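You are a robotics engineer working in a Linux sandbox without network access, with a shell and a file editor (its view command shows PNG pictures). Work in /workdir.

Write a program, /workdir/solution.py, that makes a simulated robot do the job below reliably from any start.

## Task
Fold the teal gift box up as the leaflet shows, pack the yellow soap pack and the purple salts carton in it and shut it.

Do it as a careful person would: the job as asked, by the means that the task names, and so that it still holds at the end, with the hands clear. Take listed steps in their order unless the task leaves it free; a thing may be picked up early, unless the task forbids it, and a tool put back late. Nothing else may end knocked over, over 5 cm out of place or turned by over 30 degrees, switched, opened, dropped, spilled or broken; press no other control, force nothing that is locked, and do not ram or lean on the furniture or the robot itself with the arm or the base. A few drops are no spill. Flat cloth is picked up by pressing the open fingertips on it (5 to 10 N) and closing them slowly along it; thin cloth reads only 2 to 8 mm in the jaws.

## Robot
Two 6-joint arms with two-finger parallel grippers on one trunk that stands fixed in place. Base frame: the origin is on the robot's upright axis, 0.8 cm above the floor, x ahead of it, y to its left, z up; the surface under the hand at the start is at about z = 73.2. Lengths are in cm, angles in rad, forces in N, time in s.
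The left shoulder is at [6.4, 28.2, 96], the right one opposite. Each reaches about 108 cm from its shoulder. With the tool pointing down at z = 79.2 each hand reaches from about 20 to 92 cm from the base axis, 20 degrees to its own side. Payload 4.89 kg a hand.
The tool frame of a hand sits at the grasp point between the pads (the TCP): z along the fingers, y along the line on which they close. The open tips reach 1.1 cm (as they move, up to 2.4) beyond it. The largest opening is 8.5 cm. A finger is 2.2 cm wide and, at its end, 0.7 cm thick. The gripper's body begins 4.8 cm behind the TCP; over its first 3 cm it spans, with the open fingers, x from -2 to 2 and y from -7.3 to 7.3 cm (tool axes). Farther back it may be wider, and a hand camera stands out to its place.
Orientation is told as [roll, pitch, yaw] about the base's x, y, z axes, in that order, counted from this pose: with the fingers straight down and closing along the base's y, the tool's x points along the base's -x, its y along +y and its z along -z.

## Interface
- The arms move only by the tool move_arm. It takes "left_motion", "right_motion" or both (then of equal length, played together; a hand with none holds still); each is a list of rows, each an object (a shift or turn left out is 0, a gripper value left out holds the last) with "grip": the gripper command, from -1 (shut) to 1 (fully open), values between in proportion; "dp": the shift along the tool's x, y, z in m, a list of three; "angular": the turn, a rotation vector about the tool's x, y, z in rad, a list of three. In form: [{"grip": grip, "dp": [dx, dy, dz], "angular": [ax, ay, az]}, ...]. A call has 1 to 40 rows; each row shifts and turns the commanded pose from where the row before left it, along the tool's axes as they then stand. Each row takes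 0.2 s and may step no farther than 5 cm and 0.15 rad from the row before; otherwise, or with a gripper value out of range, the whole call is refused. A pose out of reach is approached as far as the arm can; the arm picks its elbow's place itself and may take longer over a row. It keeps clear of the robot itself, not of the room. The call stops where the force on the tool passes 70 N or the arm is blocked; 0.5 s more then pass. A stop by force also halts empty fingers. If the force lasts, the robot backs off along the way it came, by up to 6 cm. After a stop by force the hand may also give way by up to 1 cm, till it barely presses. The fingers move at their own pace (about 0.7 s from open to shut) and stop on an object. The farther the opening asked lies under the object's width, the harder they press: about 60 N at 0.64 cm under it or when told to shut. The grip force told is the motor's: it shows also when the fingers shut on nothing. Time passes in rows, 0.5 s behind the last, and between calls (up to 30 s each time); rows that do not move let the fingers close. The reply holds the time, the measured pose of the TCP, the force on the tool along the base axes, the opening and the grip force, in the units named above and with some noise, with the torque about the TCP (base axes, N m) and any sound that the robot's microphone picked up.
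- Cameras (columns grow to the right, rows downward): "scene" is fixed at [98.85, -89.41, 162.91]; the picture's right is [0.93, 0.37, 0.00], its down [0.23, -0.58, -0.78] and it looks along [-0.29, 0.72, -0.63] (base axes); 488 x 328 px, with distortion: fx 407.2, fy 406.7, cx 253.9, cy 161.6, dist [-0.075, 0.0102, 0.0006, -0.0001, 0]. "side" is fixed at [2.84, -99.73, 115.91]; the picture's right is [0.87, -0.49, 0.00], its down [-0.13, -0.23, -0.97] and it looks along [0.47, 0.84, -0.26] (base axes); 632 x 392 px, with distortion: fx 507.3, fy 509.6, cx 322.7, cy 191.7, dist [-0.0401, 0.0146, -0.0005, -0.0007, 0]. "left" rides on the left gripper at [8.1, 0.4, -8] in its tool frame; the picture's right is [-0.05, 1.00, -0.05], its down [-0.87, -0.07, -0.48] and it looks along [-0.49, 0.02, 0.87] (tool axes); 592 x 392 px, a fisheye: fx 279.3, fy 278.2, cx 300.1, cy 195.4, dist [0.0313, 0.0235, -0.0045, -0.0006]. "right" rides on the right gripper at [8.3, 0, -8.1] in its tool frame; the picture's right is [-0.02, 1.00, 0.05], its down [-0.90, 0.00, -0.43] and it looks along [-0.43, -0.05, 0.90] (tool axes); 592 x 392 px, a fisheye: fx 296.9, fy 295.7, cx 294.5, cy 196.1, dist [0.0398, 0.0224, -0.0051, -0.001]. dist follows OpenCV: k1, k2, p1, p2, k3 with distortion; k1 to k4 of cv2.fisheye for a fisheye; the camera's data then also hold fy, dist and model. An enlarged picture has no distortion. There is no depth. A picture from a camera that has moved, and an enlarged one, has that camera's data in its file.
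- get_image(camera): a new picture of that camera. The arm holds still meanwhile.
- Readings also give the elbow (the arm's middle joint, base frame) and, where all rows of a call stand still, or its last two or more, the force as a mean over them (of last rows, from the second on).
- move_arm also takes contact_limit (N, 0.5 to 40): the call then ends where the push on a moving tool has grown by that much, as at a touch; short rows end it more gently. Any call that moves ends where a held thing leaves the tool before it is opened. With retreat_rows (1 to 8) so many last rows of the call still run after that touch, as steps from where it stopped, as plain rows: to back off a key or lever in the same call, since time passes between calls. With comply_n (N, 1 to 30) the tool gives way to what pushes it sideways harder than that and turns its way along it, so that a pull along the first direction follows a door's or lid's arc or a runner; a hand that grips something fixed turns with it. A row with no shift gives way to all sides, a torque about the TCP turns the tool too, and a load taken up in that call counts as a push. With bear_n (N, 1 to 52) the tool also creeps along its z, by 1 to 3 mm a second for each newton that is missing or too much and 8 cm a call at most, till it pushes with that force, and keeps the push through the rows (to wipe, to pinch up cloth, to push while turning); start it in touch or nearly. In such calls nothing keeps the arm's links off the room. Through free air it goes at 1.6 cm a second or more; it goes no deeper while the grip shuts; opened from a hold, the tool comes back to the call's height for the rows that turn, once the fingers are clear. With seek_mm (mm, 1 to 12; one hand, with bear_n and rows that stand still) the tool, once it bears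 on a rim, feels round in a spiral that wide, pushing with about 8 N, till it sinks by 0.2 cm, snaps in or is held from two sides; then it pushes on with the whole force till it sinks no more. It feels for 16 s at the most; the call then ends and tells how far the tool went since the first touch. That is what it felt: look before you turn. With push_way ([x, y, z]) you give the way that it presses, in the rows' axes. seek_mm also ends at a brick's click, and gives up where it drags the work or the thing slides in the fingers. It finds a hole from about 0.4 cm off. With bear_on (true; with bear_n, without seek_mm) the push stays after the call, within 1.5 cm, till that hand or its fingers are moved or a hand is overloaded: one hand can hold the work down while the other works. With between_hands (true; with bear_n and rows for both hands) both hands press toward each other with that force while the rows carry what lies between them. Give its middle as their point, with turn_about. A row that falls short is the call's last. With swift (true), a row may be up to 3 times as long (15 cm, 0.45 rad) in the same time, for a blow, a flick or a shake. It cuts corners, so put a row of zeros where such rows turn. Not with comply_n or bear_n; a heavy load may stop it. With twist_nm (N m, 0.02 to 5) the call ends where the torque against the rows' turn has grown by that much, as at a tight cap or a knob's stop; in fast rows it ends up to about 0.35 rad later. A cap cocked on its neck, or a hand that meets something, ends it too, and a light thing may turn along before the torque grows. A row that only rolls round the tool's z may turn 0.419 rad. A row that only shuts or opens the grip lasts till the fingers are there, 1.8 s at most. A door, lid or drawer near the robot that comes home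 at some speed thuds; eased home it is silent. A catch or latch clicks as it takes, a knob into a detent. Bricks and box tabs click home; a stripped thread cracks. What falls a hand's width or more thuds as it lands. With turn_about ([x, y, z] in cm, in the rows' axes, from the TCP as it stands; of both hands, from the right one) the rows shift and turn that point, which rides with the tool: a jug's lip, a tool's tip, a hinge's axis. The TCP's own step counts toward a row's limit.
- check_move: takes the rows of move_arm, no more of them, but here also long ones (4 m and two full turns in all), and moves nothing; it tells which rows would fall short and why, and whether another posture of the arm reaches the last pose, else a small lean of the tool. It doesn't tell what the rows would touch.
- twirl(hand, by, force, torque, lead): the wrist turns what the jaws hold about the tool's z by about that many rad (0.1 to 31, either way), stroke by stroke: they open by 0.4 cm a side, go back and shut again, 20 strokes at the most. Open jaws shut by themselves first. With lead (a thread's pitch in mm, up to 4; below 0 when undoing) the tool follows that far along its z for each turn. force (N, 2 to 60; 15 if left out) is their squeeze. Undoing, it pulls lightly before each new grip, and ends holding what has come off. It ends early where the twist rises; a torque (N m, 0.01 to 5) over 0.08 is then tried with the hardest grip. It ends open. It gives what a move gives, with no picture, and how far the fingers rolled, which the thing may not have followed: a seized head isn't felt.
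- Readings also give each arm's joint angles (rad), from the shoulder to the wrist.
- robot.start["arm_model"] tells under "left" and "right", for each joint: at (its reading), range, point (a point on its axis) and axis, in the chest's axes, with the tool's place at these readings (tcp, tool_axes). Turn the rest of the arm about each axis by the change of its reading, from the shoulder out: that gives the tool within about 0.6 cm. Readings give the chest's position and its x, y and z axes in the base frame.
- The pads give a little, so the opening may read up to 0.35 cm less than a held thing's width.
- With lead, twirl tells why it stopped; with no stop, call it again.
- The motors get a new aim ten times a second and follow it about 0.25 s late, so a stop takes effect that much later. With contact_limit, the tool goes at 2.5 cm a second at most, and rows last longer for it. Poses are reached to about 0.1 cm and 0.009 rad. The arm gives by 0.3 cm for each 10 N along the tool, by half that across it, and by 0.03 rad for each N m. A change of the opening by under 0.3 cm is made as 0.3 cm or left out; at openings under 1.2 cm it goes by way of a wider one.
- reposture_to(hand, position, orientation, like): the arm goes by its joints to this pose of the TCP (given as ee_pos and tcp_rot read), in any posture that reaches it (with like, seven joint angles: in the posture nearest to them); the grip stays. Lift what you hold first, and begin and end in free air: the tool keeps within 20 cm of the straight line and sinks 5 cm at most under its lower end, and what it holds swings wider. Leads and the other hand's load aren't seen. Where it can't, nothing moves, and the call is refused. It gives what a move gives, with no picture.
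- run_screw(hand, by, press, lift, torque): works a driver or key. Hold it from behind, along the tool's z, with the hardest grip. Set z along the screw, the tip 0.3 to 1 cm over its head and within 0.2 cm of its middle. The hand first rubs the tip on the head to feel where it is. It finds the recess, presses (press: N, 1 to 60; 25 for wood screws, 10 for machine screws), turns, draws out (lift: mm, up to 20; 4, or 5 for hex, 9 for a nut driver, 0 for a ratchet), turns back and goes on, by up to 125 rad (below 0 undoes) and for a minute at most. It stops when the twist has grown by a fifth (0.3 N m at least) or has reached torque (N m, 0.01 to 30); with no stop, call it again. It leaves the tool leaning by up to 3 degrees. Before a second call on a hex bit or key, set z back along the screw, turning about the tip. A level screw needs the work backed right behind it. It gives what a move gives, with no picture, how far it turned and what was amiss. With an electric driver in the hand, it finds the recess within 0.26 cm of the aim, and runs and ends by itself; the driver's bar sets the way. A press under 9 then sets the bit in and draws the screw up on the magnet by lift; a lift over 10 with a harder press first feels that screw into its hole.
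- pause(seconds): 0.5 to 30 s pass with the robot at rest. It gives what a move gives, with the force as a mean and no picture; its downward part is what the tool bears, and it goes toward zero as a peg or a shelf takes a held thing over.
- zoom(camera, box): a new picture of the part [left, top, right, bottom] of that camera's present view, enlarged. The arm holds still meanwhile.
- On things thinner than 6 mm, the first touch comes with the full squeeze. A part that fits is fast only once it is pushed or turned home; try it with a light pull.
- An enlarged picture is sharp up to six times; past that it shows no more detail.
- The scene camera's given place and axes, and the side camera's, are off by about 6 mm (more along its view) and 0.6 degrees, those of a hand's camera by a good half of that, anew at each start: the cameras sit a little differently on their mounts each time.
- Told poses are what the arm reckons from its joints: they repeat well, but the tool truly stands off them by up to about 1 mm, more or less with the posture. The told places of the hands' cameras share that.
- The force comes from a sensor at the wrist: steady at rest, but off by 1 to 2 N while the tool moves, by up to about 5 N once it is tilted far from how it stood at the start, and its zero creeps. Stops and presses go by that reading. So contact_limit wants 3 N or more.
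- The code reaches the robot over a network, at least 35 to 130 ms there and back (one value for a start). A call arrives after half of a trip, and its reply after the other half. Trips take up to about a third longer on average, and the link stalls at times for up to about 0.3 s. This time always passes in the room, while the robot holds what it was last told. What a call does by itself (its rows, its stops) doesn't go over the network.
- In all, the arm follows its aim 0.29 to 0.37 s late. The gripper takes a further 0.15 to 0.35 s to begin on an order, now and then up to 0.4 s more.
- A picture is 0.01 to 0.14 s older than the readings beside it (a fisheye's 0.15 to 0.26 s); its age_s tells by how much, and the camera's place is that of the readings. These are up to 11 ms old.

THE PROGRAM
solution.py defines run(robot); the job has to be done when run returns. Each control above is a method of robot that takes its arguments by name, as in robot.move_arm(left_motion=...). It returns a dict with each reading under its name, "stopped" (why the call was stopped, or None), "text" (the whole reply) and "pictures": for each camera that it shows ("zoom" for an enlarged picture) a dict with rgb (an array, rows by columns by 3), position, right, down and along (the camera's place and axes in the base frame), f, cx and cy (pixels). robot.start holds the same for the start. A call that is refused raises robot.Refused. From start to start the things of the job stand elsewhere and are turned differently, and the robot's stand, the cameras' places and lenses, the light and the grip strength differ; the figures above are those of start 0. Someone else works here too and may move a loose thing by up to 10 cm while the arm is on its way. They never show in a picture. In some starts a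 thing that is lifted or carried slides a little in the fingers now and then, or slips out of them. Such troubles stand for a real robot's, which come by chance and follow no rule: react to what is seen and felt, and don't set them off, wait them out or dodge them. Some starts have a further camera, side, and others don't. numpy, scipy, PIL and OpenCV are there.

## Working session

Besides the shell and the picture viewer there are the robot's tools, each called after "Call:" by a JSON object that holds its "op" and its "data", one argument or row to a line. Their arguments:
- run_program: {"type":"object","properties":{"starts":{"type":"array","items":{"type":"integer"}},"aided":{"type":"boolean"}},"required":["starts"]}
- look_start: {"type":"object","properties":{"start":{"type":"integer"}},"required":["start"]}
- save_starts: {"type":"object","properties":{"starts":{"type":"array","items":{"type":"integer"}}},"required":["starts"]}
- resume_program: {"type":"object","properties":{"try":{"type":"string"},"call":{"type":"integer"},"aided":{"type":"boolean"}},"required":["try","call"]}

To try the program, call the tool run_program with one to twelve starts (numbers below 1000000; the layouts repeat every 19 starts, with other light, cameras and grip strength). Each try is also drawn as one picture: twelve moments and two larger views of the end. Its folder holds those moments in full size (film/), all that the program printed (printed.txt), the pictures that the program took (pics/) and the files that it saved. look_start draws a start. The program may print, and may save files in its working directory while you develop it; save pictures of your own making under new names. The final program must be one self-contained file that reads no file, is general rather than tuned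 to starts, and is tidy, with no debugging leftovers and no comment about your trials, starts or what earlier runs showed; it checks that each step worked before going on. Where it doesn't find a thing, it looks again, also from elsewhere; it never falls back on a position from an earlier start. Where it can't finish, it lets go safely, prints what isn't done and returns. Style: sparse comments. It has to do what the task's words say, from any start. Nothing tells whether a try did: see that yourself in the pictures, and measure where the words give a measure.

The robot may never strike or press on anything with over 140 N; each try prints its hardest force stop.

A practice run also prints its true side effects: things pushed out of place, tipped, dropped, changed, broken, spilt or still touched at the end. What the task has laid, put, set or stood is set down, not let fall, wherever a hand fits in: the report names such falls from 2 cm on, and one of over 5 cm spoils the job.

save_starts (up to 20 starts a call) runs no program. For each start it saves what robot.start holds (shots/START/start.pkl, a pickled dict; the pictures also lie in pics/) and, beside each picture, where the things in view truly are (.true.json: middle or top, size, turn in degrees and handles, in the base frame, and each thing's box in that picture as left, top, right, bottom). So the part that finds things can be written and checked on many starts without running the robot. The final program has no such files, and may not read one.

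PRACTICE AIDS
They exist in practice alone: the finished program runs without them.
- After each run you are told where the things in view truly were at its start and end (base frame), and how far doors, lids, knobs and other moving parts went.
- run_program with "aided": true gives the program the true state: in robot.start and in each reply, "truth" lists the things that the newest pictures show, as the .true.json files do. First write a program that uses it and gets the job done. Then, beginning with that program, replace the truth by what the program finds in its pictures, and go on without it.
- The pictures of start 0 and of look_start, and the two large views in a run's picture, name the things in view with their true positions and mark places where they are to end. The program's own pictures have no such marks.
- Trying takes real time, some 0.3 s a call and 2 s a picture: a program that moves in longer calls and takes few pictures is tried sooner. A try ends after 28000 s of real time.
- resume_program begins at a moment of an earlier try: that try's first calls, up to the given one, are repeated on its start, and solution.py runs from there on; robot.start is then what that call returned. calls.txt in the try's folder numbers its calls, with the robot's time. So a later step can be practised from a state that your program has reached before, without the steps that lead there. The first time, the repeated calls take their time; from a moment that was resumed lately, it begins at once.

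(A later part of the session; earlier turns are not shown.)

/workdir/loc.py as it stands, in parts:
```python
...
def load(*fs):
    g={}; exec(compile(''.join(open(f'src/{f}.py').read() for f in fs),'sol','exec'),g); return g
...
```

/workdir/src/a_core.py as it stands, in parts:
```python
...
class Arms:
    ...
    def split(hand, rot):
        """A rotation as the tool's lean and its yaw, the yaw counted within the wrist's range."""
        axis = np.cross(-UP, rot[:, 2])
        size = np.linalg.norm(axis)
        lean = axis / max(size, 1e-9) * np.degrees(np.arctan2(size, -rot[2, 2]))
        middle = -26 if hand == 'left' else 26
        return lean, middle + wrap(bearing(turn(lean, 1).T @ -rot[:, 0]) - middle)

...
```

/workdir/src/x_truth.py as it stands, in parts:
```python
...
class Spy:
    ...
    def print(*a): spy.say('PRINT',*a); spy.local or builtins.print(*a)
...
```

```bash
cd /workdir && cat w.py w2.py vt.py src/x_truth.py rs.py lg.sh tl.sh
```

```text
exec(open('vt.py').read())
import lsim
out=[]
for n in range(19):
    th={**truth(n),**truth(n+19)}; st=[pickle.load(open(f'shots/{m}/start.pkl','rb')) for m in(n,n+19)]
    V=[View(p,np.zeros(6)) for x in st for k,p in x['pictures'].items() if k!='side']
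    B=th['teal gift box']; box=Box((*B['centre'][:2],B['foot_top_z'][0]),B['yaw'])
    packs=[Pack(m,np.array(th[k]['centre']),th[k]['yaw'],np.array(th[k]['size'][:2])) for m,k in((SOAP,'yellow soap pack'),(SALTS,'purple salts carton'))]
    bare=bare_table(box,packs,V); T=Table(bare); yaw=0 if wrap(box.yaw-90)<0 else 180
    ys=GRID[...,1][bare&(abs(GRID[...,0]-55)<8)]
    tw=th.get('towel',{}).get('centre')
    print(n,'towel',tw,'table y',ys.min(),ys.max(),'x0',GRID[...,0][bare].min(),'yaw',yaw,'work',T.work_place(yaw)[:2],'packs y',[round(p.top[1]) for p in packs])
    out.append(bare[::-1,::-1]*255)
sheet(out,7,scale=.45)
"""w2.py LAYOUT [min]: purely kinematic dry run; farthest sideways reach of wrist 1 / elbow by step, IK failures"""
import sys,numpy as np,lsim,loc2,collections
from scipy.spatial.transform import Rotation
g,s=loc2.make(int(sys.argv[1]),verbose=False)
Arms=g['Arms']; far=collections.OrderedDict(); Q={h:np.array(lsim.AM[h]['at']) for h in g['HANDS']}; bad=collections.Counter()
def play(a,paths,openings=None,step=4.0,swift=False,*r,**k):
    fr=sys._getframe(1); names=[]
    while fr: names.append(fr.f_code.co_name); fr=fr.f_back
    tag=[n for n in names if n not in('play','move','stroke','shift','wait','set_opening','travel','approach','act','persist','check','look_from','<lambda>')][0]
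    for h,path in paths.items():
        for p,R in a.sample(h,path,step,17 if swift else 8.4):
            Q[h],e,P,X=lsim.ik(h,p,R,Q[h]); sg=g['OUTWARD'][h]; a.aim[h]=p,R
            if e>0.01: bad[h,tag]+=1
            v=(round(float(P[4][1]*sg),1),round(float(P[3][1]*sg),1),round(float(P[5][1]*sg),1),P[4][[0,2]].round().tolist())+((round(float(a.flank(h,p,R)),1),) if hasattr(a,'flank') else ())
            far[h,tag]=max(far.get((h,tag),v),v)
    return tag!='feel_table'
Arms.play=play; op=Arms.pose; Arms.pose=lambda a,h:a.aim[h] if hasattr(a,'aim') else op(a,h); Arms.wait=lambda a,t:0; Arms.grip_force=lambda a,h:20; Arms.opening=lambda a,h:5
Job=g['Job']; Job.feel_table=lambda j:j.box.origin.__setitem__(2,s.z if hasattr(s,'z') and s.z>5 else 74.3)
def persist(j,what,act,check): act(0); check()
Job.persist=persist; le=g['Folder'].lift_edge
def lift_edge(*a):
    try: le(*a)
    except g['Failed']: pass
g['Folder'].lift_edge=lift_edge
def packed(j,name):
    j.inspect(); j.packs[name].top=j.box.to_base(np.array([0,-2.6,2.2])); j.packs[name].yaw=j.box.yaw; return True
Job.packed=packed
job=Job(s); job.survey(); packs=job.packs
g.update(fit_box=lambda *a,**k:1,search_folds=lambda *a:0,search_ear=lambda *a:0,find_packs=lambda *a:packs,search_lid=lambda b,v:1)
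for st in 'fold_sides,fold_ears,fold_front,fold_lid_edges,pack,shut'.split(','): getattr(job,st)()
print('layout',sys.argv[1],'middle',job.box.middle,'yaw',job.box.yaw,'ik',dict(bad))
for k,v in far.items():
    if v[0]>float(sys.argv[2]) and k[0]=='left': print(k[1],v)
import pickle,json,glob,time,sys
import numpy as np
np.set_printoptions(precision=2,suppress=True,linewidth=200)
import os
PARTS=[p for p in('a_core','b_box','b_see','b_item','c_fold','d_pack','e_plan','f_job') if os.path.exists(f'/workdir/src/{p}.py')]
for f in PARTS: exec(compile(open(f'/workdir/src/{f}.py').read(),f'src/{f}.py','exec'))
from PIL import Image
def pic(f):
    c=json.load(open(f.replace('.png','.json')))
    for k in('position','right','down','along'): c[k]=np.array(c[k])
    c['rgb']=np.array(Image.open(f).convert('RGB')); return c
def truth(n):
    th={}
    for f in glob.glob(f'shots/{n}/pics/*.true.json'):
        for t in json.load(open(f))['things']: th[t['name'].replace('teal gift box ','')]=t
    return th
def sheet(ims,cols,f='pics/m.png',scale=1):
    ims=[np.dstack([i]*3) if i.ndim==2 else i for i in ims]; H=max(i.shape[0] for i in ims); W=max(i.shape[1] for i in ims)
    ims=[np.pad(i.clip(0,255).astype(np.uint8),((0,H-i.shape[0]),(0,W-i.shape[1]),(0,0))) for i in ims]; ims+=[ims[0]*0]*(-len(ims)%cols)
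    M=np.vstack([np.hstack(ims[i:i+cols]) for i in range(0,len(ims),cols)])
    Image.fromarray(cv2.resize(M,None,fx=scale,fy=scale,interpolation=cv2.INTER_AREA)).save(f)
def true_box(things):
    """least squares over all flat pivots"""
    P={'left lid wing':(-6.71,20.1),'right lid wing':(6.71,20.1),'lid':(0,12.98),'lid flap':(0,27.28),'back wall':(0,7.65),'front wall':(0,-7.65),'wall top':(0,-12.96),'inner wall':(0,-13.63),'left side':(-7.15,0),'right side':(7.15,0)}
    a,b=[],[]
    for t in things:
        n=t['name'].replace('teal gift box ','')
        if n in P and 'pivot' in t: a.append(P[n]); b.append(t['pivot'][:2])
        if n=='teal gift box': a.append((0,0)); b.append(t['centre'][:2])
    a=np.array(a)@[1,1j]; b=np.array(b)@[1,1j]; r=np.sum((b-b.mean())*np.conj(a-a.mean())); r/=abs(r); o=b.mean()-r*a.mean()
    return vec(o.real,o.imag,np.degrees(np.angle(r)))
def call_pics(d):
    ns=[int(l.split()[0]) for l in open(d+'/calls.txt') if 'get_image' in l or 'zoom' in l]
    return dict(zip(ns,[f for f in sorted(glob.glob(d+'/pics/*.png')) if '/000_' not in f]))
def box_of(s):
    b=Box(s['origin'],s['yaw']); b.mirror=s['mirror']; b.angles=dict(s['angles']); return b
def views_of(d,r,k=2):
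    P=call_pics(d); fs=[P[n] for n in sorted(P) if n<=r['n']][-k:]
    return [View(pic(f),r['after']['mounts'][f[:-4].split('_')[-1]]) for f in fs]
def overlay(v,b,rim=True):
    im=v.picture['rgb'].copy(); F=b.faces(v.eye); px=v.project(np.vstack(F))
    for p in px[v.rim_of(F)] if rim else px: cv2.circle(im,tuple(np.round(p).astype(int).tolist()),0,(255,0,0),-1)
    return im

# ---- development only ----
SH={'left side':'Ls','right side':'Rs','left front ear':'Lfe','right front ear':'Rfe','left back ear':'Lbe','right back ear':'Rbe','front wall':'F','wall top':'T','inner wall':'I','back wall':'B','lid':'lid','left lid wing':'Lw','right lid wing':'Rw','lid flap':'fl'}
import sys,pickle,builtins,traceback
np.set_printoptions(precision=2,suppress=True,linewidth=200)
def true_name(c,m):
    if isinstance(c,str): return {'front':'front wall','strip':'wall top','inner':'inner wall','back':'back wall','lid':'lid','flap':'lid flap'}.get(c)
    s='right' if c[1]*m>0 else 'left'
    return {'side':s+' side','wing':s+' lid wing','ear':s+(' back ear' if c[-1]>0 else ' front ear')}.get(c[0])
class Spy:
    def __init__(s,robot):
        s.robot=robot; s.Refused=robot.Refused; s.start=robot.start; s.th={}; s.last={}; s.note(robot.start); s.local=type(robot).__name__=='Sim'; s.log=sys.stdout if s.local else open('log.txt','w'); s.n=0; s.quiet=False
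    def note(s,r):
        for t in r.get('truth') or []: s.th[t['name'].replace('teal gift box ', '')] = t
    def say(s,*a): builtins.print(*a,file=s.log,flush=True)
    def ang(s,n): return s.th[n]['now'] if n in s.th else float('nan')
    def __getattr__(s,name):
        def f(**kw):
            r=getattr(s.robot,name)(**kw); s.note(r); s.n+=1
            if name in('move_arm','pause') and not s.quiet:
                fr=sys._getframe(1); names=[]
                while fr: names.append(fr.f_code.co_name); fr=fr.f_back
                tag=[n for n in names if n not in('play','move','stroke','shift','wait','set_opening')][0]
                o=o0=f"{s.n} {tag} t={r['time_s']:.0f}"
                if 'teal gift box' in s.th:
                    b=s.th['teal gift box']; cur={v:round(s.th[k]['now']) for k,v in SH.items() if k in s.th}; cur['box']='%.1f,%.1f,%.0f'%(*b['centre'][:2],b['yaw'])+(' TILT%d'%b['tilt'] if b['tilt'] else '')
                    for k,v in (('yellow soap pack','soap'),('purple salts carton','salts')):
                        if k in s.th: cur[v]='%.1f,%.1f,%.1f,%.0f'%(*s.th[k]['centre'],s.th[k]['yaw'])+(' TILT%d'%s.th[k]['tilt'] if s.th[k].get('tilt') else '')
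                    o+=''.join(f' {k}={v}' for k,v in cur.items() if s.last.get(k,0)!=v); s.last=cur
                for h in HANDS:
                    F=np.array(r.get(h+'_mean force',r[h+'_force']))
                    if np.linalg.norm(F)>3 and (h+'_motion' in kw or name=='pause'): o+=f' {h[0]}F=%.0f,%.0f,%.0f'%tuple(F)
                    if h+'_motion' in kw and 0.05<r[h+'_grip_width']<8.3: o+=f" w={r[h+'_grip_width']}/{r[h+'_grip_force']:.0f}"
                ex=[l for l in r['text'].split('\n') if l and not l.startswith(('left_','right_','chest','time_s','left joints','right joints','stops so far'))]
                o+=(' !! '+' | '.join(ex)[:200] if ex else '')+(' STOP' if r['stopped'] else '')+(s.robot.report()[7:].rstrip() if s.local else '')
                if o!=o0 or tag not in('travel','take'): s.say(o)
            return r
        return f
def snapshot(job):
    b=job.box; return dict(origin=b.origin.copy(),yaw=b.yaw,mirror=b.mirror,angles=dict(b.angles),loose=list(job.loose),mounts={k:v.copy() for k,v in job.eyes.mounts.items()},packs={k:(p.top,p.yaw,p.size) for k,p in job.packs.items()})
_run=run
def run(robot):
    global print
    spy=Spy(robot); rec=[]
    def print(*a): spy.say('PRINT',*a); spy.local or builtins.print(*a)
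    def state(job,tag,before=None):
        b=job.box; t=spy.th.get('teal gift box',{'centre':[0,0],'yaw':0})
        spy.say(f'  == {tag} n={spy.n} err',b.origin[:2]-t['centre'][:2],'%.1f'%wrap(b.yaw-t['yaw']),*[f'{SH[true_name(c,b.mirror)]}={a:.0f}/{spy.ang(true_name(c,b.mirror)):.0f}' for c,a in b.angles.items() if c in job.loose or (a and c in('front','back','lid'))])
        rec.append(dict(n=spy.n,tag=tag,before=before,after=snapshot(job),truth=dict(spy.th))); spy.local or pickle.dump(rec,open('rec.pkl','wb'))
    def watch(name):
        f=getattr(Job,name)
        def g(job,*a):
            before=snapshot(job); r=f(job,*a); state(job,name+(' %.2f'%r if r is not None else ''),before); return r
        setattr(Job,name,g)
    for n in('survey','measure','shut'): watch(n)
    oh=Packer.overhang
    def overhang(*a): r=oh(*a); spy.say('  == overhang',r); return r
    Packer.overhang=overhang
    if 'dev' in globals(): return dev(spy)
    _run(spy)

def resumed(spy,s):
    class E(Eyes):
        def __init__(e,arms): e.arms=arms; e.mounts=s['mounts']; e.first=[]
    globals()['Eyes']=E; job=Job(spy); b=job.box; b.origin,b.yaw,b.mirror=s['origin'],s['yaw'],s['mirror']; b.angles.update(s['angles']); job.loose=s['loose']
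    job.hands=Folder(job.arms,b); job.packer=Packer(job.hands,job.eyes); job.packs={k:Pack(k,*v) for k,v in s['packs'].items()}
    return job
"""rs.py TRY N 'code' : dev build that resumes with the snapshot taken at call N"""
import sys,pickle,os,textwrap,base64
r=[r for r in pickle.load(open(f'runs/{sys.argv[1]}/rec.pkl','rb')) if r['n']<=int(sys.argv[2])][-1]
open('src/t_res.py','w').write(f"\ndef dev(spy):\n    import base64\n    s,th=pickle.loads(base64.b64decode({base64.b64encode(pickle.dumps((r['after'],r['truth'])))!r}))\n    spy.th={{**th,**spy.th}}; spy.n={sys.argv[2]}; job=resumed(spy,s); hands=job.hands; arms=job.arms\n"+textwrap.indent(sys.argv[3],'    ')+'\n')
os.system('./mk.sh t_res'); print('snapshot at',r['n'])
#!/bin/bash
# lg.sh RUN [pattern] : short digest of each start's log
for d in runs/$1_*; do echo "--- $d"; grep -E "${2:-PRINT|STOP|out of reach|TILT[0-9][0-9]}" $d/log.txt | grep -vE "feel_table|changed by as much" | sed -E 's/; the commanded.*//' | cut -c1-${3:-150}; done
#!/bin/bash
d=$(ls -d runs/* | tail -1); sed -E 's/ (soap|salts|Lbe|Rbe|F)=[^ ]*//g; s/ t=[0-9]*//' $d/log.txt | cut -c1-150 | awk '/^   /{printf "%s",$0;next}{printf "\n%s",$0}'; echo
```

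```bash
cd /workdir && ls runs/056_start18; cat runs/056_start18/printed.txt; grep -nE "carry|lift_in|set_down|squeeze|overhang|PRINT|push_forward|pack_" runs/056_start18/log.txt | cut -c1-170 | head -70
```

```text
calls.txt
film
film.png
log.txt
pics
printed.txt
rec.pkl
solution.py
pack the soap: the right hand was stopped (stopped in row 18 (right hand): the held thing left the tool; the commanded pose is now the measured one)
The box is folded, packed and shut.
12:22 squeeze t=31 w=5.67/0
13:23 squeeze t=33 w=5.28/0
14:24 squeeze t=34 w=5.59/0
15:25 squeeze t=36 w=5.28/0
16:26 squeeze t=38 w=5.59/0
17:27 squeeze t=39 w=5.2/0
18:28 squeeze t=41 w=5.59/0
19:29 squeeze t=42 w=5.2/0
20:30 squeeze t=44 w=5.49/0
21:31 squeeze t=46 w=5.2/0
22:32 squeeze t=47 w=5.49/0
23:33 squeeze t=49 w=5.07/0
24:34 squeeze t=51 w=5.49/0
25:35 squeeze t=52 w=5.07/0
26:36 squeeze t=54 w=5.41/0
27:37 squeeze t=55 w=5.07/0
28:38 squeeze t=57 w=5.41/0
29:39 squeeze t=59 w=5.07/0
30:40 squeeze t=60 w=5.41/0
31:41 squeeze t=62 w=4.99/0
32:42 squeeze t=64 w=5.28/0
33:43 squeeze t=65 w=4.99/0
34:44 squeeze t=67 w=5.28/0
35:45 squeeze t=68 w=4.99/0
36:46 squeeze t=70 w=5.28/0
37:47 squeeze t=72 w=4.97/4
39:  == overhang [0.   0.02 0.  ]
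40:50 carry t=77 salts=51.4,46.0,76.4,-180 w=4.97/3
41:51 carry t=78 salts=51.4,46.0,76.2,-180 w=4.97/3
42:52 set_down t=79 salts=51.4,46.0,75.2,-180 lF=0,1,3 w=4.97/3
43:53 set_down t=81 salts=51.4,46.0,75.2,180 w=5.77/0
155:205 squeeze t=449 w=5.51/0
156:206 squeeze t=451 w=5.2/0
157:207 squeeze t=452 w=5.51/0
158:208 squeeze t=454 w=5.12/0
159:209 squeeze t=455 w=5.41/0
160:210 squeeze t=457 w=4.99/0
161:211 squeeze t=458 w=5.33/0
162:212 squeeze t=460 w=4.99/4
163:213 squeeze t=461 w=5.28/0
164:214 squeeze t=463 w=4.99/18
166:  == overhang [-0.01  0.04  0.  ]
167:217 carry t=466 soap=48.9,-29.3,82.4,-82 w=4.99/18
168:218 carry t=471 lid=-1 soap=49.7,11.8,75.5,0 w=4.97/0 !! stopped in row 18 (right hand): the held thing left the tool; the commanded pose is now the measured one STOP
169:PRINT pack the soap: the right hand was stopped (stopped in row 18 (right hand): the held thing left the tool; the commanded pose is now the measured one)
178:229 push_forward t=492 soap=49.7,16.1,75.5,0 w=4.0/0
184:237 push_forward t=508 soap=49.6,17.6,75.5,2 w=4.0/0
190:248 squeeze t=525 w=5.33/0
191:249 squeeze t=526 salts=51.4,46.1,75.2,-180 w=4.99/0
192:250 squeeze t=528 w=5.33/0
193:251 squeeze t=530 w=4.97/3
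195:  == overhang [ 0.1 -0.  -0. ]
196:254 carry t=533 salts=51.5,46.1,82.3,-180 w=4.97/3
197:255 carry t=536 salts=49.8,16.0,82.2,-178 w=4.97/2
199:  == overhang [ 0.11  0.   -0.  ]
200:258 carry t=540 salts=49.6,16.0,78.2,-178 w=4.97/3
201:259 set_down t=542 salts=49.6,16.0,77.4,-178 w=4.97/2 !! stopped in row 4 (left hand): the force on the tool changed by as much as was asked; the commanded pose now l
202:260 set_down t=543 w=5.77/0
203:261 pack_second t=544 w=5.77/0
204:262 squeeze t=546 w=5.36/0
205:263 squeeze t=547 w=4.97/2
206:264 squeeze t=549 w=5.36/0
207:265 squeeze t=551 w=4.99/1
208:266 squeeze t=552 w=5.28/0
209:267 squeeze t=554 w=4.99/1
210:268 squeeze t=556 w=5.28/0
211:269 squeeze t=557 w=4.99/0
212:270 squeeze t=559 w=5.28/0
213:271 squeeze t=560 w=4.97/4
214:272 carry t=562 salts=49.8,12.2,77.7,-178 w=4.97/3
```

```bash
cd /workdir && time python3 w.py
```

```text
0 towel None table y -53.0 68.0 x0 29.0 yaw 180 work [55.  4.] packs y [-27, 42]
1 towel [86.9, 48.6, 76.0] table y -59.0 61.0 x0 30.5 yaw 180 work [58.  2.] packs y [37, -35]
2 towel [84.8, 44.9, 76.6] table y -58.0 63.5 x0 26.5 yaw 0 work [55. -1.] packs y [31, -26]
3 towel None table y -60.5 59.0 x0 33.5 yaw 180 work [58.  2.] packs y [32, -38]
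4 towel [90.7, 41.6, 75.9] table y -61.0 61.0 x0 28.5 yaw 180 work [58.  2.] packs y [37, -34]
5 towel [71.6, 50.2, 77.2] table y -56.0 67.5 x0 16.5 yaw 180 work [49.  6.] packs y [40, -30]
6 towel [93.7, 56.3, 77.0] table y -52.0 67.5 x0 40.5 yaw 0 work [64.  7.] packs y [45, -28]
7 towel None table y -52.5 66.5 x0 30.5 yaw 180 work [57.  2.] packs y [-25, 39]
8 towel [77.4, 48.1, 77.0] table y -59.0 62.5 x0 22.5 yaw 180 work [54.  4.] packs y [38, -32]
9 towel None table y -57.5 63.0 x0 32.5 yaw 0 work [58. -2.] packs y [38, -31]
10 towel [74.9, 49.9, 76.1] table y -56.5 65.0 x0 23.5 yaw 180 work [50.  3.] packs y [-27, 39]
11 towel [81.5, 37.5, 76.8] table y -66.5 55.0 x0 23.0 yaw 0 work [56. -2.] packs y [25, -43]
12 towel [82.2, 63.7, 77.2] table y -45.0 76.5 x0 28.5 yaw 180 work [55.  3.] packs y [55, -18]
13 towel [80.7, 48.2, 77.3] table y -57.5 64.5 x0 26.0 yaw 0 work [58.  0.] packs y [-32, 38]
14 towel [87.5, 48.1, 77.0] table y -58.5 62.0 x0 34.5 yaw 0 work [58. -2.] packs y [-29, 40]
15 towel [90.3, 44.5, 77.2] table y -60.0 61.0 x0 34.5 yaw 0 work [58. -2.] packs y [-32, 32]
16 towel [96.3, 43.1, 77.4] table y -59.0 64.5 x0 34.0 yaw 0 work [58. -2.] packs y [-37, 34]
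17 towel [72.5, 50.2, 77.0] table y -56.5 66.0 x0 19.0 yaw 0 work [51. -2.] packs y [38, -28]
18 towel [71.1, 52.9, 76.9] table y -54.0 67.0 x0 19.5 yaw 180 work [53.  9.] packs y [-29, 45]
real	0m3.164s
user	0m2.887s
sys	0m0.246s
```

```bash
cd /workdir && python3 - <<'E'
import glob,re,pickle,numpy as np,json
for n in range(19):
    s=pickle.load(open(f'shots/{n}/start.pkl','rb')); print(n,np.round(s['pictures']['scene']['position']),end='; ')
print()
for f in sorted(glob.glob('runs/0[3-5]*/log.txt')):
    last={}
    for l in open(f):
        for k,v in re.findall(r'(soap|salts|box)=([-\d.,]+)',l):
            v=np.array([float(x) for x in v.split(',')])
            tag=l.split()[1]
            if k in last and np.linalg.norm(v[:2]-last[k][:2])>2 and tag not in('carry','drag','push_forward','set_down','pack_second'):
                print(f[5:-8],l.split()[0],tag,k,last[k],'->',v)
            last[k]=v
E
```

```text
0 [ 99. -89. 163.]; 1 [ 54. -74. 140.]; 2 [ 82. -56. 145.]; 3 [ 27. -41. 163.]; 4 [ 29. -99. 158.]; 5 [ 30. -67. 138.]; 6 [ 72. -63. 148.]; 7 [ 26. -29. 162.]; 8 [ 25. -93. 159.]; 9 [ 14. -57. 138.]; 10 [ 88. -82. 166.]; 11 [ 14.  36. 156.]; 12 [ 67. -54. 149.]; 13 [ 21. -64. 140.]; 14 [ -15. -111.  170.]; 15 [ 33. -63. 138.]; 16 [ 20. -97. 159.]; 17 [ 85. -54. 149.]; 18 [  71. -107.  211.]; 
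031_start17 20 pack_first soap [59.5 -0.5 75.6  1. ] -> [59.6 -2.7 75.6  1. ]
034_start0 161 travel box [  53.1    5.5 -178. ] -> [  57.4    3.4 -179. ]
034_start0 165 travel box [  57.4    3.4 -179. ] -> [ 61.2   2.3 161. ]
034_start0 188 roll_in box [ 61.2   2.3 161. ] -> [ 60.3  -0.4 162. ]
034_start0 209 travel box [ 60.7   1.7 162. ] -> [ 64.   -1.3 160. ]
034_start0 213 travel box [ 64.   -1.2 160. ] -> [ 67.   -2.9 142. ]
034_start13 20 pick soap [ 58.7 -31.7  75.7  -3. ] -> [ 52.5 -26.1  75.7  -1. ]
035_start0 125 travel box [  52.1    7.1 -176. ] -> [  56.7    0.4 -174. ]
037_start15 209 pick soap [ 69.9 -37.4  75.5 180. ] -> [  63.4  -41.9   75.5 -179. ]
041_start19 247 swing_lid box [  55.1    9.3 -179. ] -> [  55.    12.6 -178. ]
041_start19 247 swing_lid soap [  54.7   11.9   74.5 -178. ] -> [  54.6   15.3   74.5 -178. ]
041_start19 247 swing_lid salts [  55.1    6.3   74.5 -179. ] -> [  55.     9.9   74.5 -178. ]
041_start19 269 swing_lid soap [  54.5   18.    74.5 -178. ] -> [  54.4   20.    74.5 -178. ]
041_start3 289 swing_lid box [  58.5    7.9 -176. ] -> [  58.2   11.1 -176. ]
041_start3 289 swing_lid soap [58.3 10.5 75.9  4. ] -> [58.1 13.8 75.9  4. ]
041_start3 289 swing_lid salts [58.5  4.9 75.9  3. ] -> [58.3  8.4 75.9  4. ]
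041_start4 221 pick salts [  61.7  -37.    74.3 -179. ] -> [ 65.8 -45.   74.3 180. ]
045_start7 204 pick salts [57.2 39.4 74.   0. ] -> [60.3 34.7 74.  -1. ]
046_start14 249 tuck box [59.9 -8.6  3. ] -> [ 60.5 -17.6   3. ]
046_start14 249 tuck soap [  60.   -11.1   75.7 -177. ] -> [  60.6  -19.9   75.7 -177. ]
046_start14 249 tuck salts [59.6 -5.5 75.7  4. ] -> [ 60.1 -14.2  75.7   3. ]
046_start14 250 tuck box [ 60.5 -17.6   3. ] -> [ 60.7 -23.6   3. ]
046_start14 250 tuck soap [  60.6  -19.9   75.7 -177. ] -> [  60.8  -25.8   75.7 -178. ]
046_start14 250 tuck salts [ 60.1 -14.2  75.7   3. ] -> [ 60.4 -20.1  75.7   3. ]
046_start14 252 tuck box [ 60.7 -23.6   3. ] -> [ 60.9 -27.1   3. ]
046_start14 252 tuck soap [  60.8  -25.8   75.7 -178. ] -> [  60.9  -29.3   75.7 -177. ]
046_start14 252 tuck salts [ 60.4 -20.1  75.7   3. ] -> [ 60.5 -23.5  75.7   3. ]
049_start14 251 staged box [ 60.2 -10.8   3. ] -> [ 60.3 -17.5   3. ]
049_start14 251 staged soap [  60.2  -13.3   75.7 -177. ] -> [  60.3  -19.8   75.7 -177. ]
049_start14 251 staged salts [59.8 -7.7 75.7  4. ] -> [ 60.  -14.2  75.7   3. ]
053_start71 3 dev salts [ 71.3  39.5  75.4 -20. ] -> [ 69.2  45.6  75.3 -21. ]
056_start85 198 pick soap [ 59.9  37.8  74.9 -28. ] -> [ 66.7  32.9  74.9 -29. ]
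056_start89 20 pick soap [ 58.7 -31.7  75.7  -3. ] -> [ 59.  -24.2  75.7  -3. ]
056_start93 48 pick salts [ 57.9 -28.4  75.3 -80. ] -> [ 59.2 -36.7  75.3 -79. ]
```

```bash
cd /workdir && sed -n 1,45p lsim.py | cut -c1-220; python3 - <<'E'
import pickle,numpy as np
s=pickle.load(open('/workdir/shots/11/start.pkl','rb')); print(s['arm_model']['left'])
E
```

```text
"""Own rough model of box + grippers, with the same call interface, for checking paths offline."""
import numpy as np, mujoco, pickle, cv2
from scipy.spatial.transform import Rotation as Rot
from PIL import Image
R0=np.diag([-1.,1,-1]); A=lambda *v:np.array(v,float)
def mir(p): return [(-x,y) for x,y in p]
def flip(p): return [(x,-y) for x,y in p]
def rc(w,a,b,w2=None): w2=w if w2 is None else w2; return [(-w,a),(w,a),(w2,b),(-w2,b)]
EAR=[(7.48,7.33),(12.33,7.33),(12.33,11.3),(11.3,13.3),(7.48,13.3)]
SIDE=[(7.15,-7.33),(12.47,-7.33),(12.47,7.33),(7.15,7.33)]
WING=[(6.71,13.55),(8.3,14.1),(9.3,15.2),(10.4,16.8),(11.25,18.5),(11.25,24.8),(6.71,26.55)]
PAN={'left side':(None,(-7.15,0),(0,1),mir(SIDE),14.66),'right side':(None,(7.15,0),(0,-1),SIDE,14.66),
'left back ear':('left side',(0,7.33),(1,0),mir(EAR),4.85),'right back ear':('right side',(0,7.33),(1,0),EAR,4.85),
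'left front ear':('left side',(0,-7.33),(-1,0),flip(mir(EAR)),4.85),'right front ear':('right side',(0,-7.33),(-1,0),flip(EAR),4.85),
'front wall':(None,(0,-7.65),(-1,0),rc(7.3,-7.65,-12.96),14.3),'wall top':('front wall',(0,-12.96),(-1,0),rc(6.9,-12.96,-13.63),13.8),
'inner wall':('wall top',(0,-13.63),(-1,0),rc(6.9,-13.63,-18.75,6.6),13.8),
'back wall':(None,(0,7.65),(1,0),rc(7.15,7.65,12.98),14.3),'lid':('back wall',(0,12.98),(1,0),rc(6.75,12.98,27.28),13.5),
'left lid wing':('lid',(-6.71,0),(0,1),mir(WING),13),'right lid wing':('lid',(6.71,0),(0,-1),WING,13),
'lid flap':('lid',(0,27.28),(1,0),rc(6.2,27.28,31.68,5.1),12.4)}
S=lambda v:' '.join('%g'%(x/100) for x in np.ravel(v))
AM=pickle.load(open('/workdir/shots/0/start.pkl','rb'))['arm_model']
def fk(h,q):
    m=AM[h]; R=np.eye(3); t=A(0,0,96); P=[];X=[]
    for i in range(7):
        p=np.array(m['point'][i]);a=np.array(m['axis'][i]); P.append(R@p+t); X.append(R@a)
        Q=Rot.from_rotvec(a*(q[i]-m['at'][i])).as_matrix(); t=t+R@(p-Q@p); R=R@Q
    return R@np.array(m['tcp'])+t,R@np.array(m['tool_axes']).T,np.array(P),np.array(X)
def ik(h,p,R,q):
    rg=np.array(AM[h]['range'])
    for it in range(25):
        t,Q,P,X=fk(h,q); e=np.r_[(p-t)/30,Rot.from_matrix(R@Q.T).as_rotvec()]
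        if np.abs(e).max()<1e-3: break
        J=np.vstack([np.cross(X,t-P).T/30,X.T]); q=np.clip(q+J.T@np.linalg.solve(J@J.T+1e-4*np.eye(6),e),rg[:,0],rg[:,1])
    return q,np.abs(e).max(),P,X
def ext(w): return 1.1+np.sqrt(5.75**2-(w/2-.57)**2)-4.4
class Refused(Exception): pass
class Sim:
    Refused=Refused
    def __init__(s,box=(58,-6,0),z=74.4,items=((60,42,20),(60,-42,60)),muf=0.8,mut=0.35,muc=0.8,K=0.625,tau=0.0135,angles=None,strong={},verbose=True):
        s.z=z; s.K=K; s.warp=1; s.verbose=verbose; meshes=''; s.frames=[]; s.n=0
        def geom(n,poly):
            nonlocal meshes; k=n.replace(' ','_'); meshes+=f'<mesh name="{k}" vertex="{S([(x,y,zz) for x,y in poly for zz in(-.15,.15)])}"/>'
            return f'<geom name="{n}" type="mesh" mesh="{k}" density="170" friction="{muc}" rgba=".2 .6 .6 1" contype="1" conaffinity="7"/>'
        def kids(par): return ''.join(f'<body name="{n}"><joint name="{n}" pos="{S(list(v[1])+[0])}" axis="{v[2][0]} {v[2][1]} 0" armature="2e-5" damping="{0.0006*v[4]}"/>{geom(n,v[3])}{kids(n)}</body>' for n,v in PAN.it
        w=f'<body name="box" pos="{S([box[0],box[1],z+.15])}" euler="0 0 {box[2]}"><joint type="free" armature="0.0005"/>{geom("base",rc(7.15,-7.65,7.65))}{kids(None)}</body>'
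{'at': [0.00052, 0.00541, 0.0, 1.81968, 1.82579, 1.57149, 0.0], 'range': [[-2.96706, 2.96706], [-1.65806, 1.95477], [0.0, 0.0], [0.03491, 2.86234], [-1.15192, 4.76475], [-2.96706, 2.96706], [-3.05433, 3.05433]], 'point': [[6.0, 42.0, 0.0], [5.99, 28.2, 0.0], [5.99, 28.2, 0.0], [6.23, 41.3, 42.5], [44.17, 41.28, 32.64], [44.16, 28.58, 32.64], [54.17, 28.58, 22.65]], 'axis': [[0.0, 0.0, -1.0], [0.0006, 1.0, 0.0], [0.0, 0.0, 0.0], [0.0006, 1.0, 0.0], [-0.0006, -1.0, 0.0], [1.0, -0.0006, 0.0007], [-0.0007, -0.0007, 1.0]], 'slides': [False, False, False, False, False, False, False], 'tcp': [54.18, 28.59, 8.44], 'tool_axes': [[-1.0, 0.0006, -0.0007], [0.0006, 1.0, 0.0007], [0.0007, 0.0007, -1.0]]}
```

View /workdir/pics/m.png

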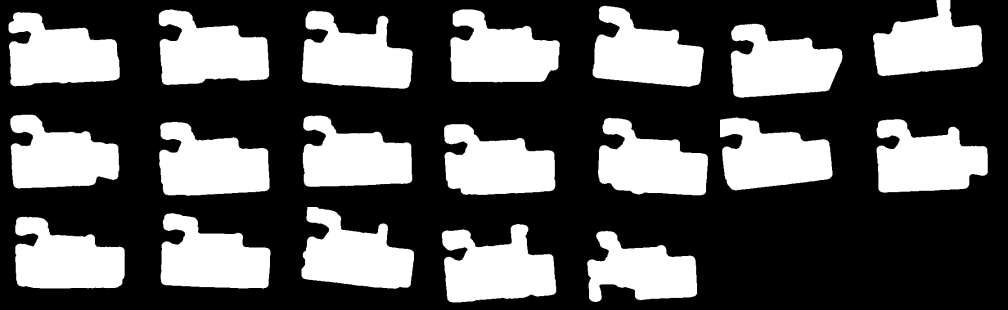

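```bash
cd /workdir && grep -E "left the tool|slipped" runs/0[3-5]*/log.txt | grep -vE "roll_in|seat_tabs" | sed -E 's/; the commanded.*//; s/runs.//; s/.log.txt//' | cut -c1-190; echo; grep -h "== overhang" runs/0[3-5]*/log.txt | python3 -c "
import sys,re,numpy as np
v=[np.linalg.norm([float(x) for x in re.findall(r'-?\d+\.\d*',l)]) for l in sys.stdin]; print(len(v),np.sort(v)[-14:].round(2))"; ls runs | grep -E '^0(35|37|41|45|46|52|56)' | wc -l
```

```text
034_start0:PRINT lock the front wall: the left hand was stopped: stopped in row 7 (left hand): the held thing left the tool
034_start0:PRINT lock the front wall: the left hand was stopped: stopped in row 5 (left hand): the held thing left the tool
035_start12:119 travel t=278 F=90 T=81 I=98 box=55.1,9.0,-180 !! heard: click, click | stopped in row 7 (left hand): the held thing left the tool
037_start15:270 carry t=539 salts=70.8,29.2,75.5,-180 w=4.6/0 !! stopped in row 7 (left hand): the held thing left the tool
037_start15:PRINT pack the salts: the left hand was stopped (stopped in row 7 (left hand): the held thing left the tool
041_start3:209 carry t=437 salts=66.7,-38.3,75.6,-57 w=4.48/0 !! stopped in row 5 (right hand): the held thing left the tool
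041_start3:PRINT pack the salts: the right hand was stopped (stopped in row 5 (right hand): the held thing left the tool
052_start18:23 squeeze t=34 salts=51.2,44.6,75.2,-90 w=4.84/3 !! stopped in row 2 (left hand): the held thing left the tool
052_start63:219 squeeze t=474 w=5.12/0 !! heard: crack | stopped in row 2 (right hand): the held thing left the tool
052_start71:212 carry t=449 salts=71.3,39.5,76.4,-19 w=4.76/3 !! stopped in row 1 (left hand): the held thing left the tool
052_start71:PRINT pack the salts: the left hand was stopped (stopped in row 1 (left hand): the held thing left the tool
052_start71:239 carry t=487 salts=70.0,34.1,75.4,-17 w=4.02/0 !! stopped in row 6 (left hand): the held thing left the tool
052_start71:PRINT pack the salts: the left hand was stopped (stopped in row 6 (left hand): the held thing left the tool
052_start75:213 carry t=448 salts=51.4,46.0,75.2,180 w=4.8/0 !! stopped in row 5 (left hand): the held thing left the tool
052_start75:PRINT pack the salts: the left hand was stopped (stopped in row 5 (left hand): the held thing left the tool
053_start17:ask 4.80 dt 2.4 5.19/1.7 4.83/0.1 4.83/0.1 F [-0.23  0.04  0.39] stopped in row 1 (right hand): the held thing left the tool; the comma 
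053_start18:ask 4.75 dt 1.9 5.72/0.1 4.84/1.6 4.84/1.5 F [ 0.37  0.25 -0.46] stopped in row 1 (left hand): the held thing left the tool; the comman 
053_start18:ask 4.70 dt 1.9 4.73/0.7 4.73/0.0 4.73/0.1 F [ 0.44  0.85 -0.23] heard: crack stopped in row 1 (left hand): the held thing left the tool; the comman 
056_start18:218 carry t=471 lid=-1 soap=49.7,11.8,75.5,0 w=4.97/0 !! stopped in row 18 (right hand): the held thing left the tool
056_start18:PRINT pack the soap: the right hand was stopped (stopped in row 18 (right hand): the held thing left the tool

254 [0.2  0.21 0.22 0.23 0.25 0.26 0.3  0.32 0.34 0.36 0.4  0.5  0.54 0.77]
53
```

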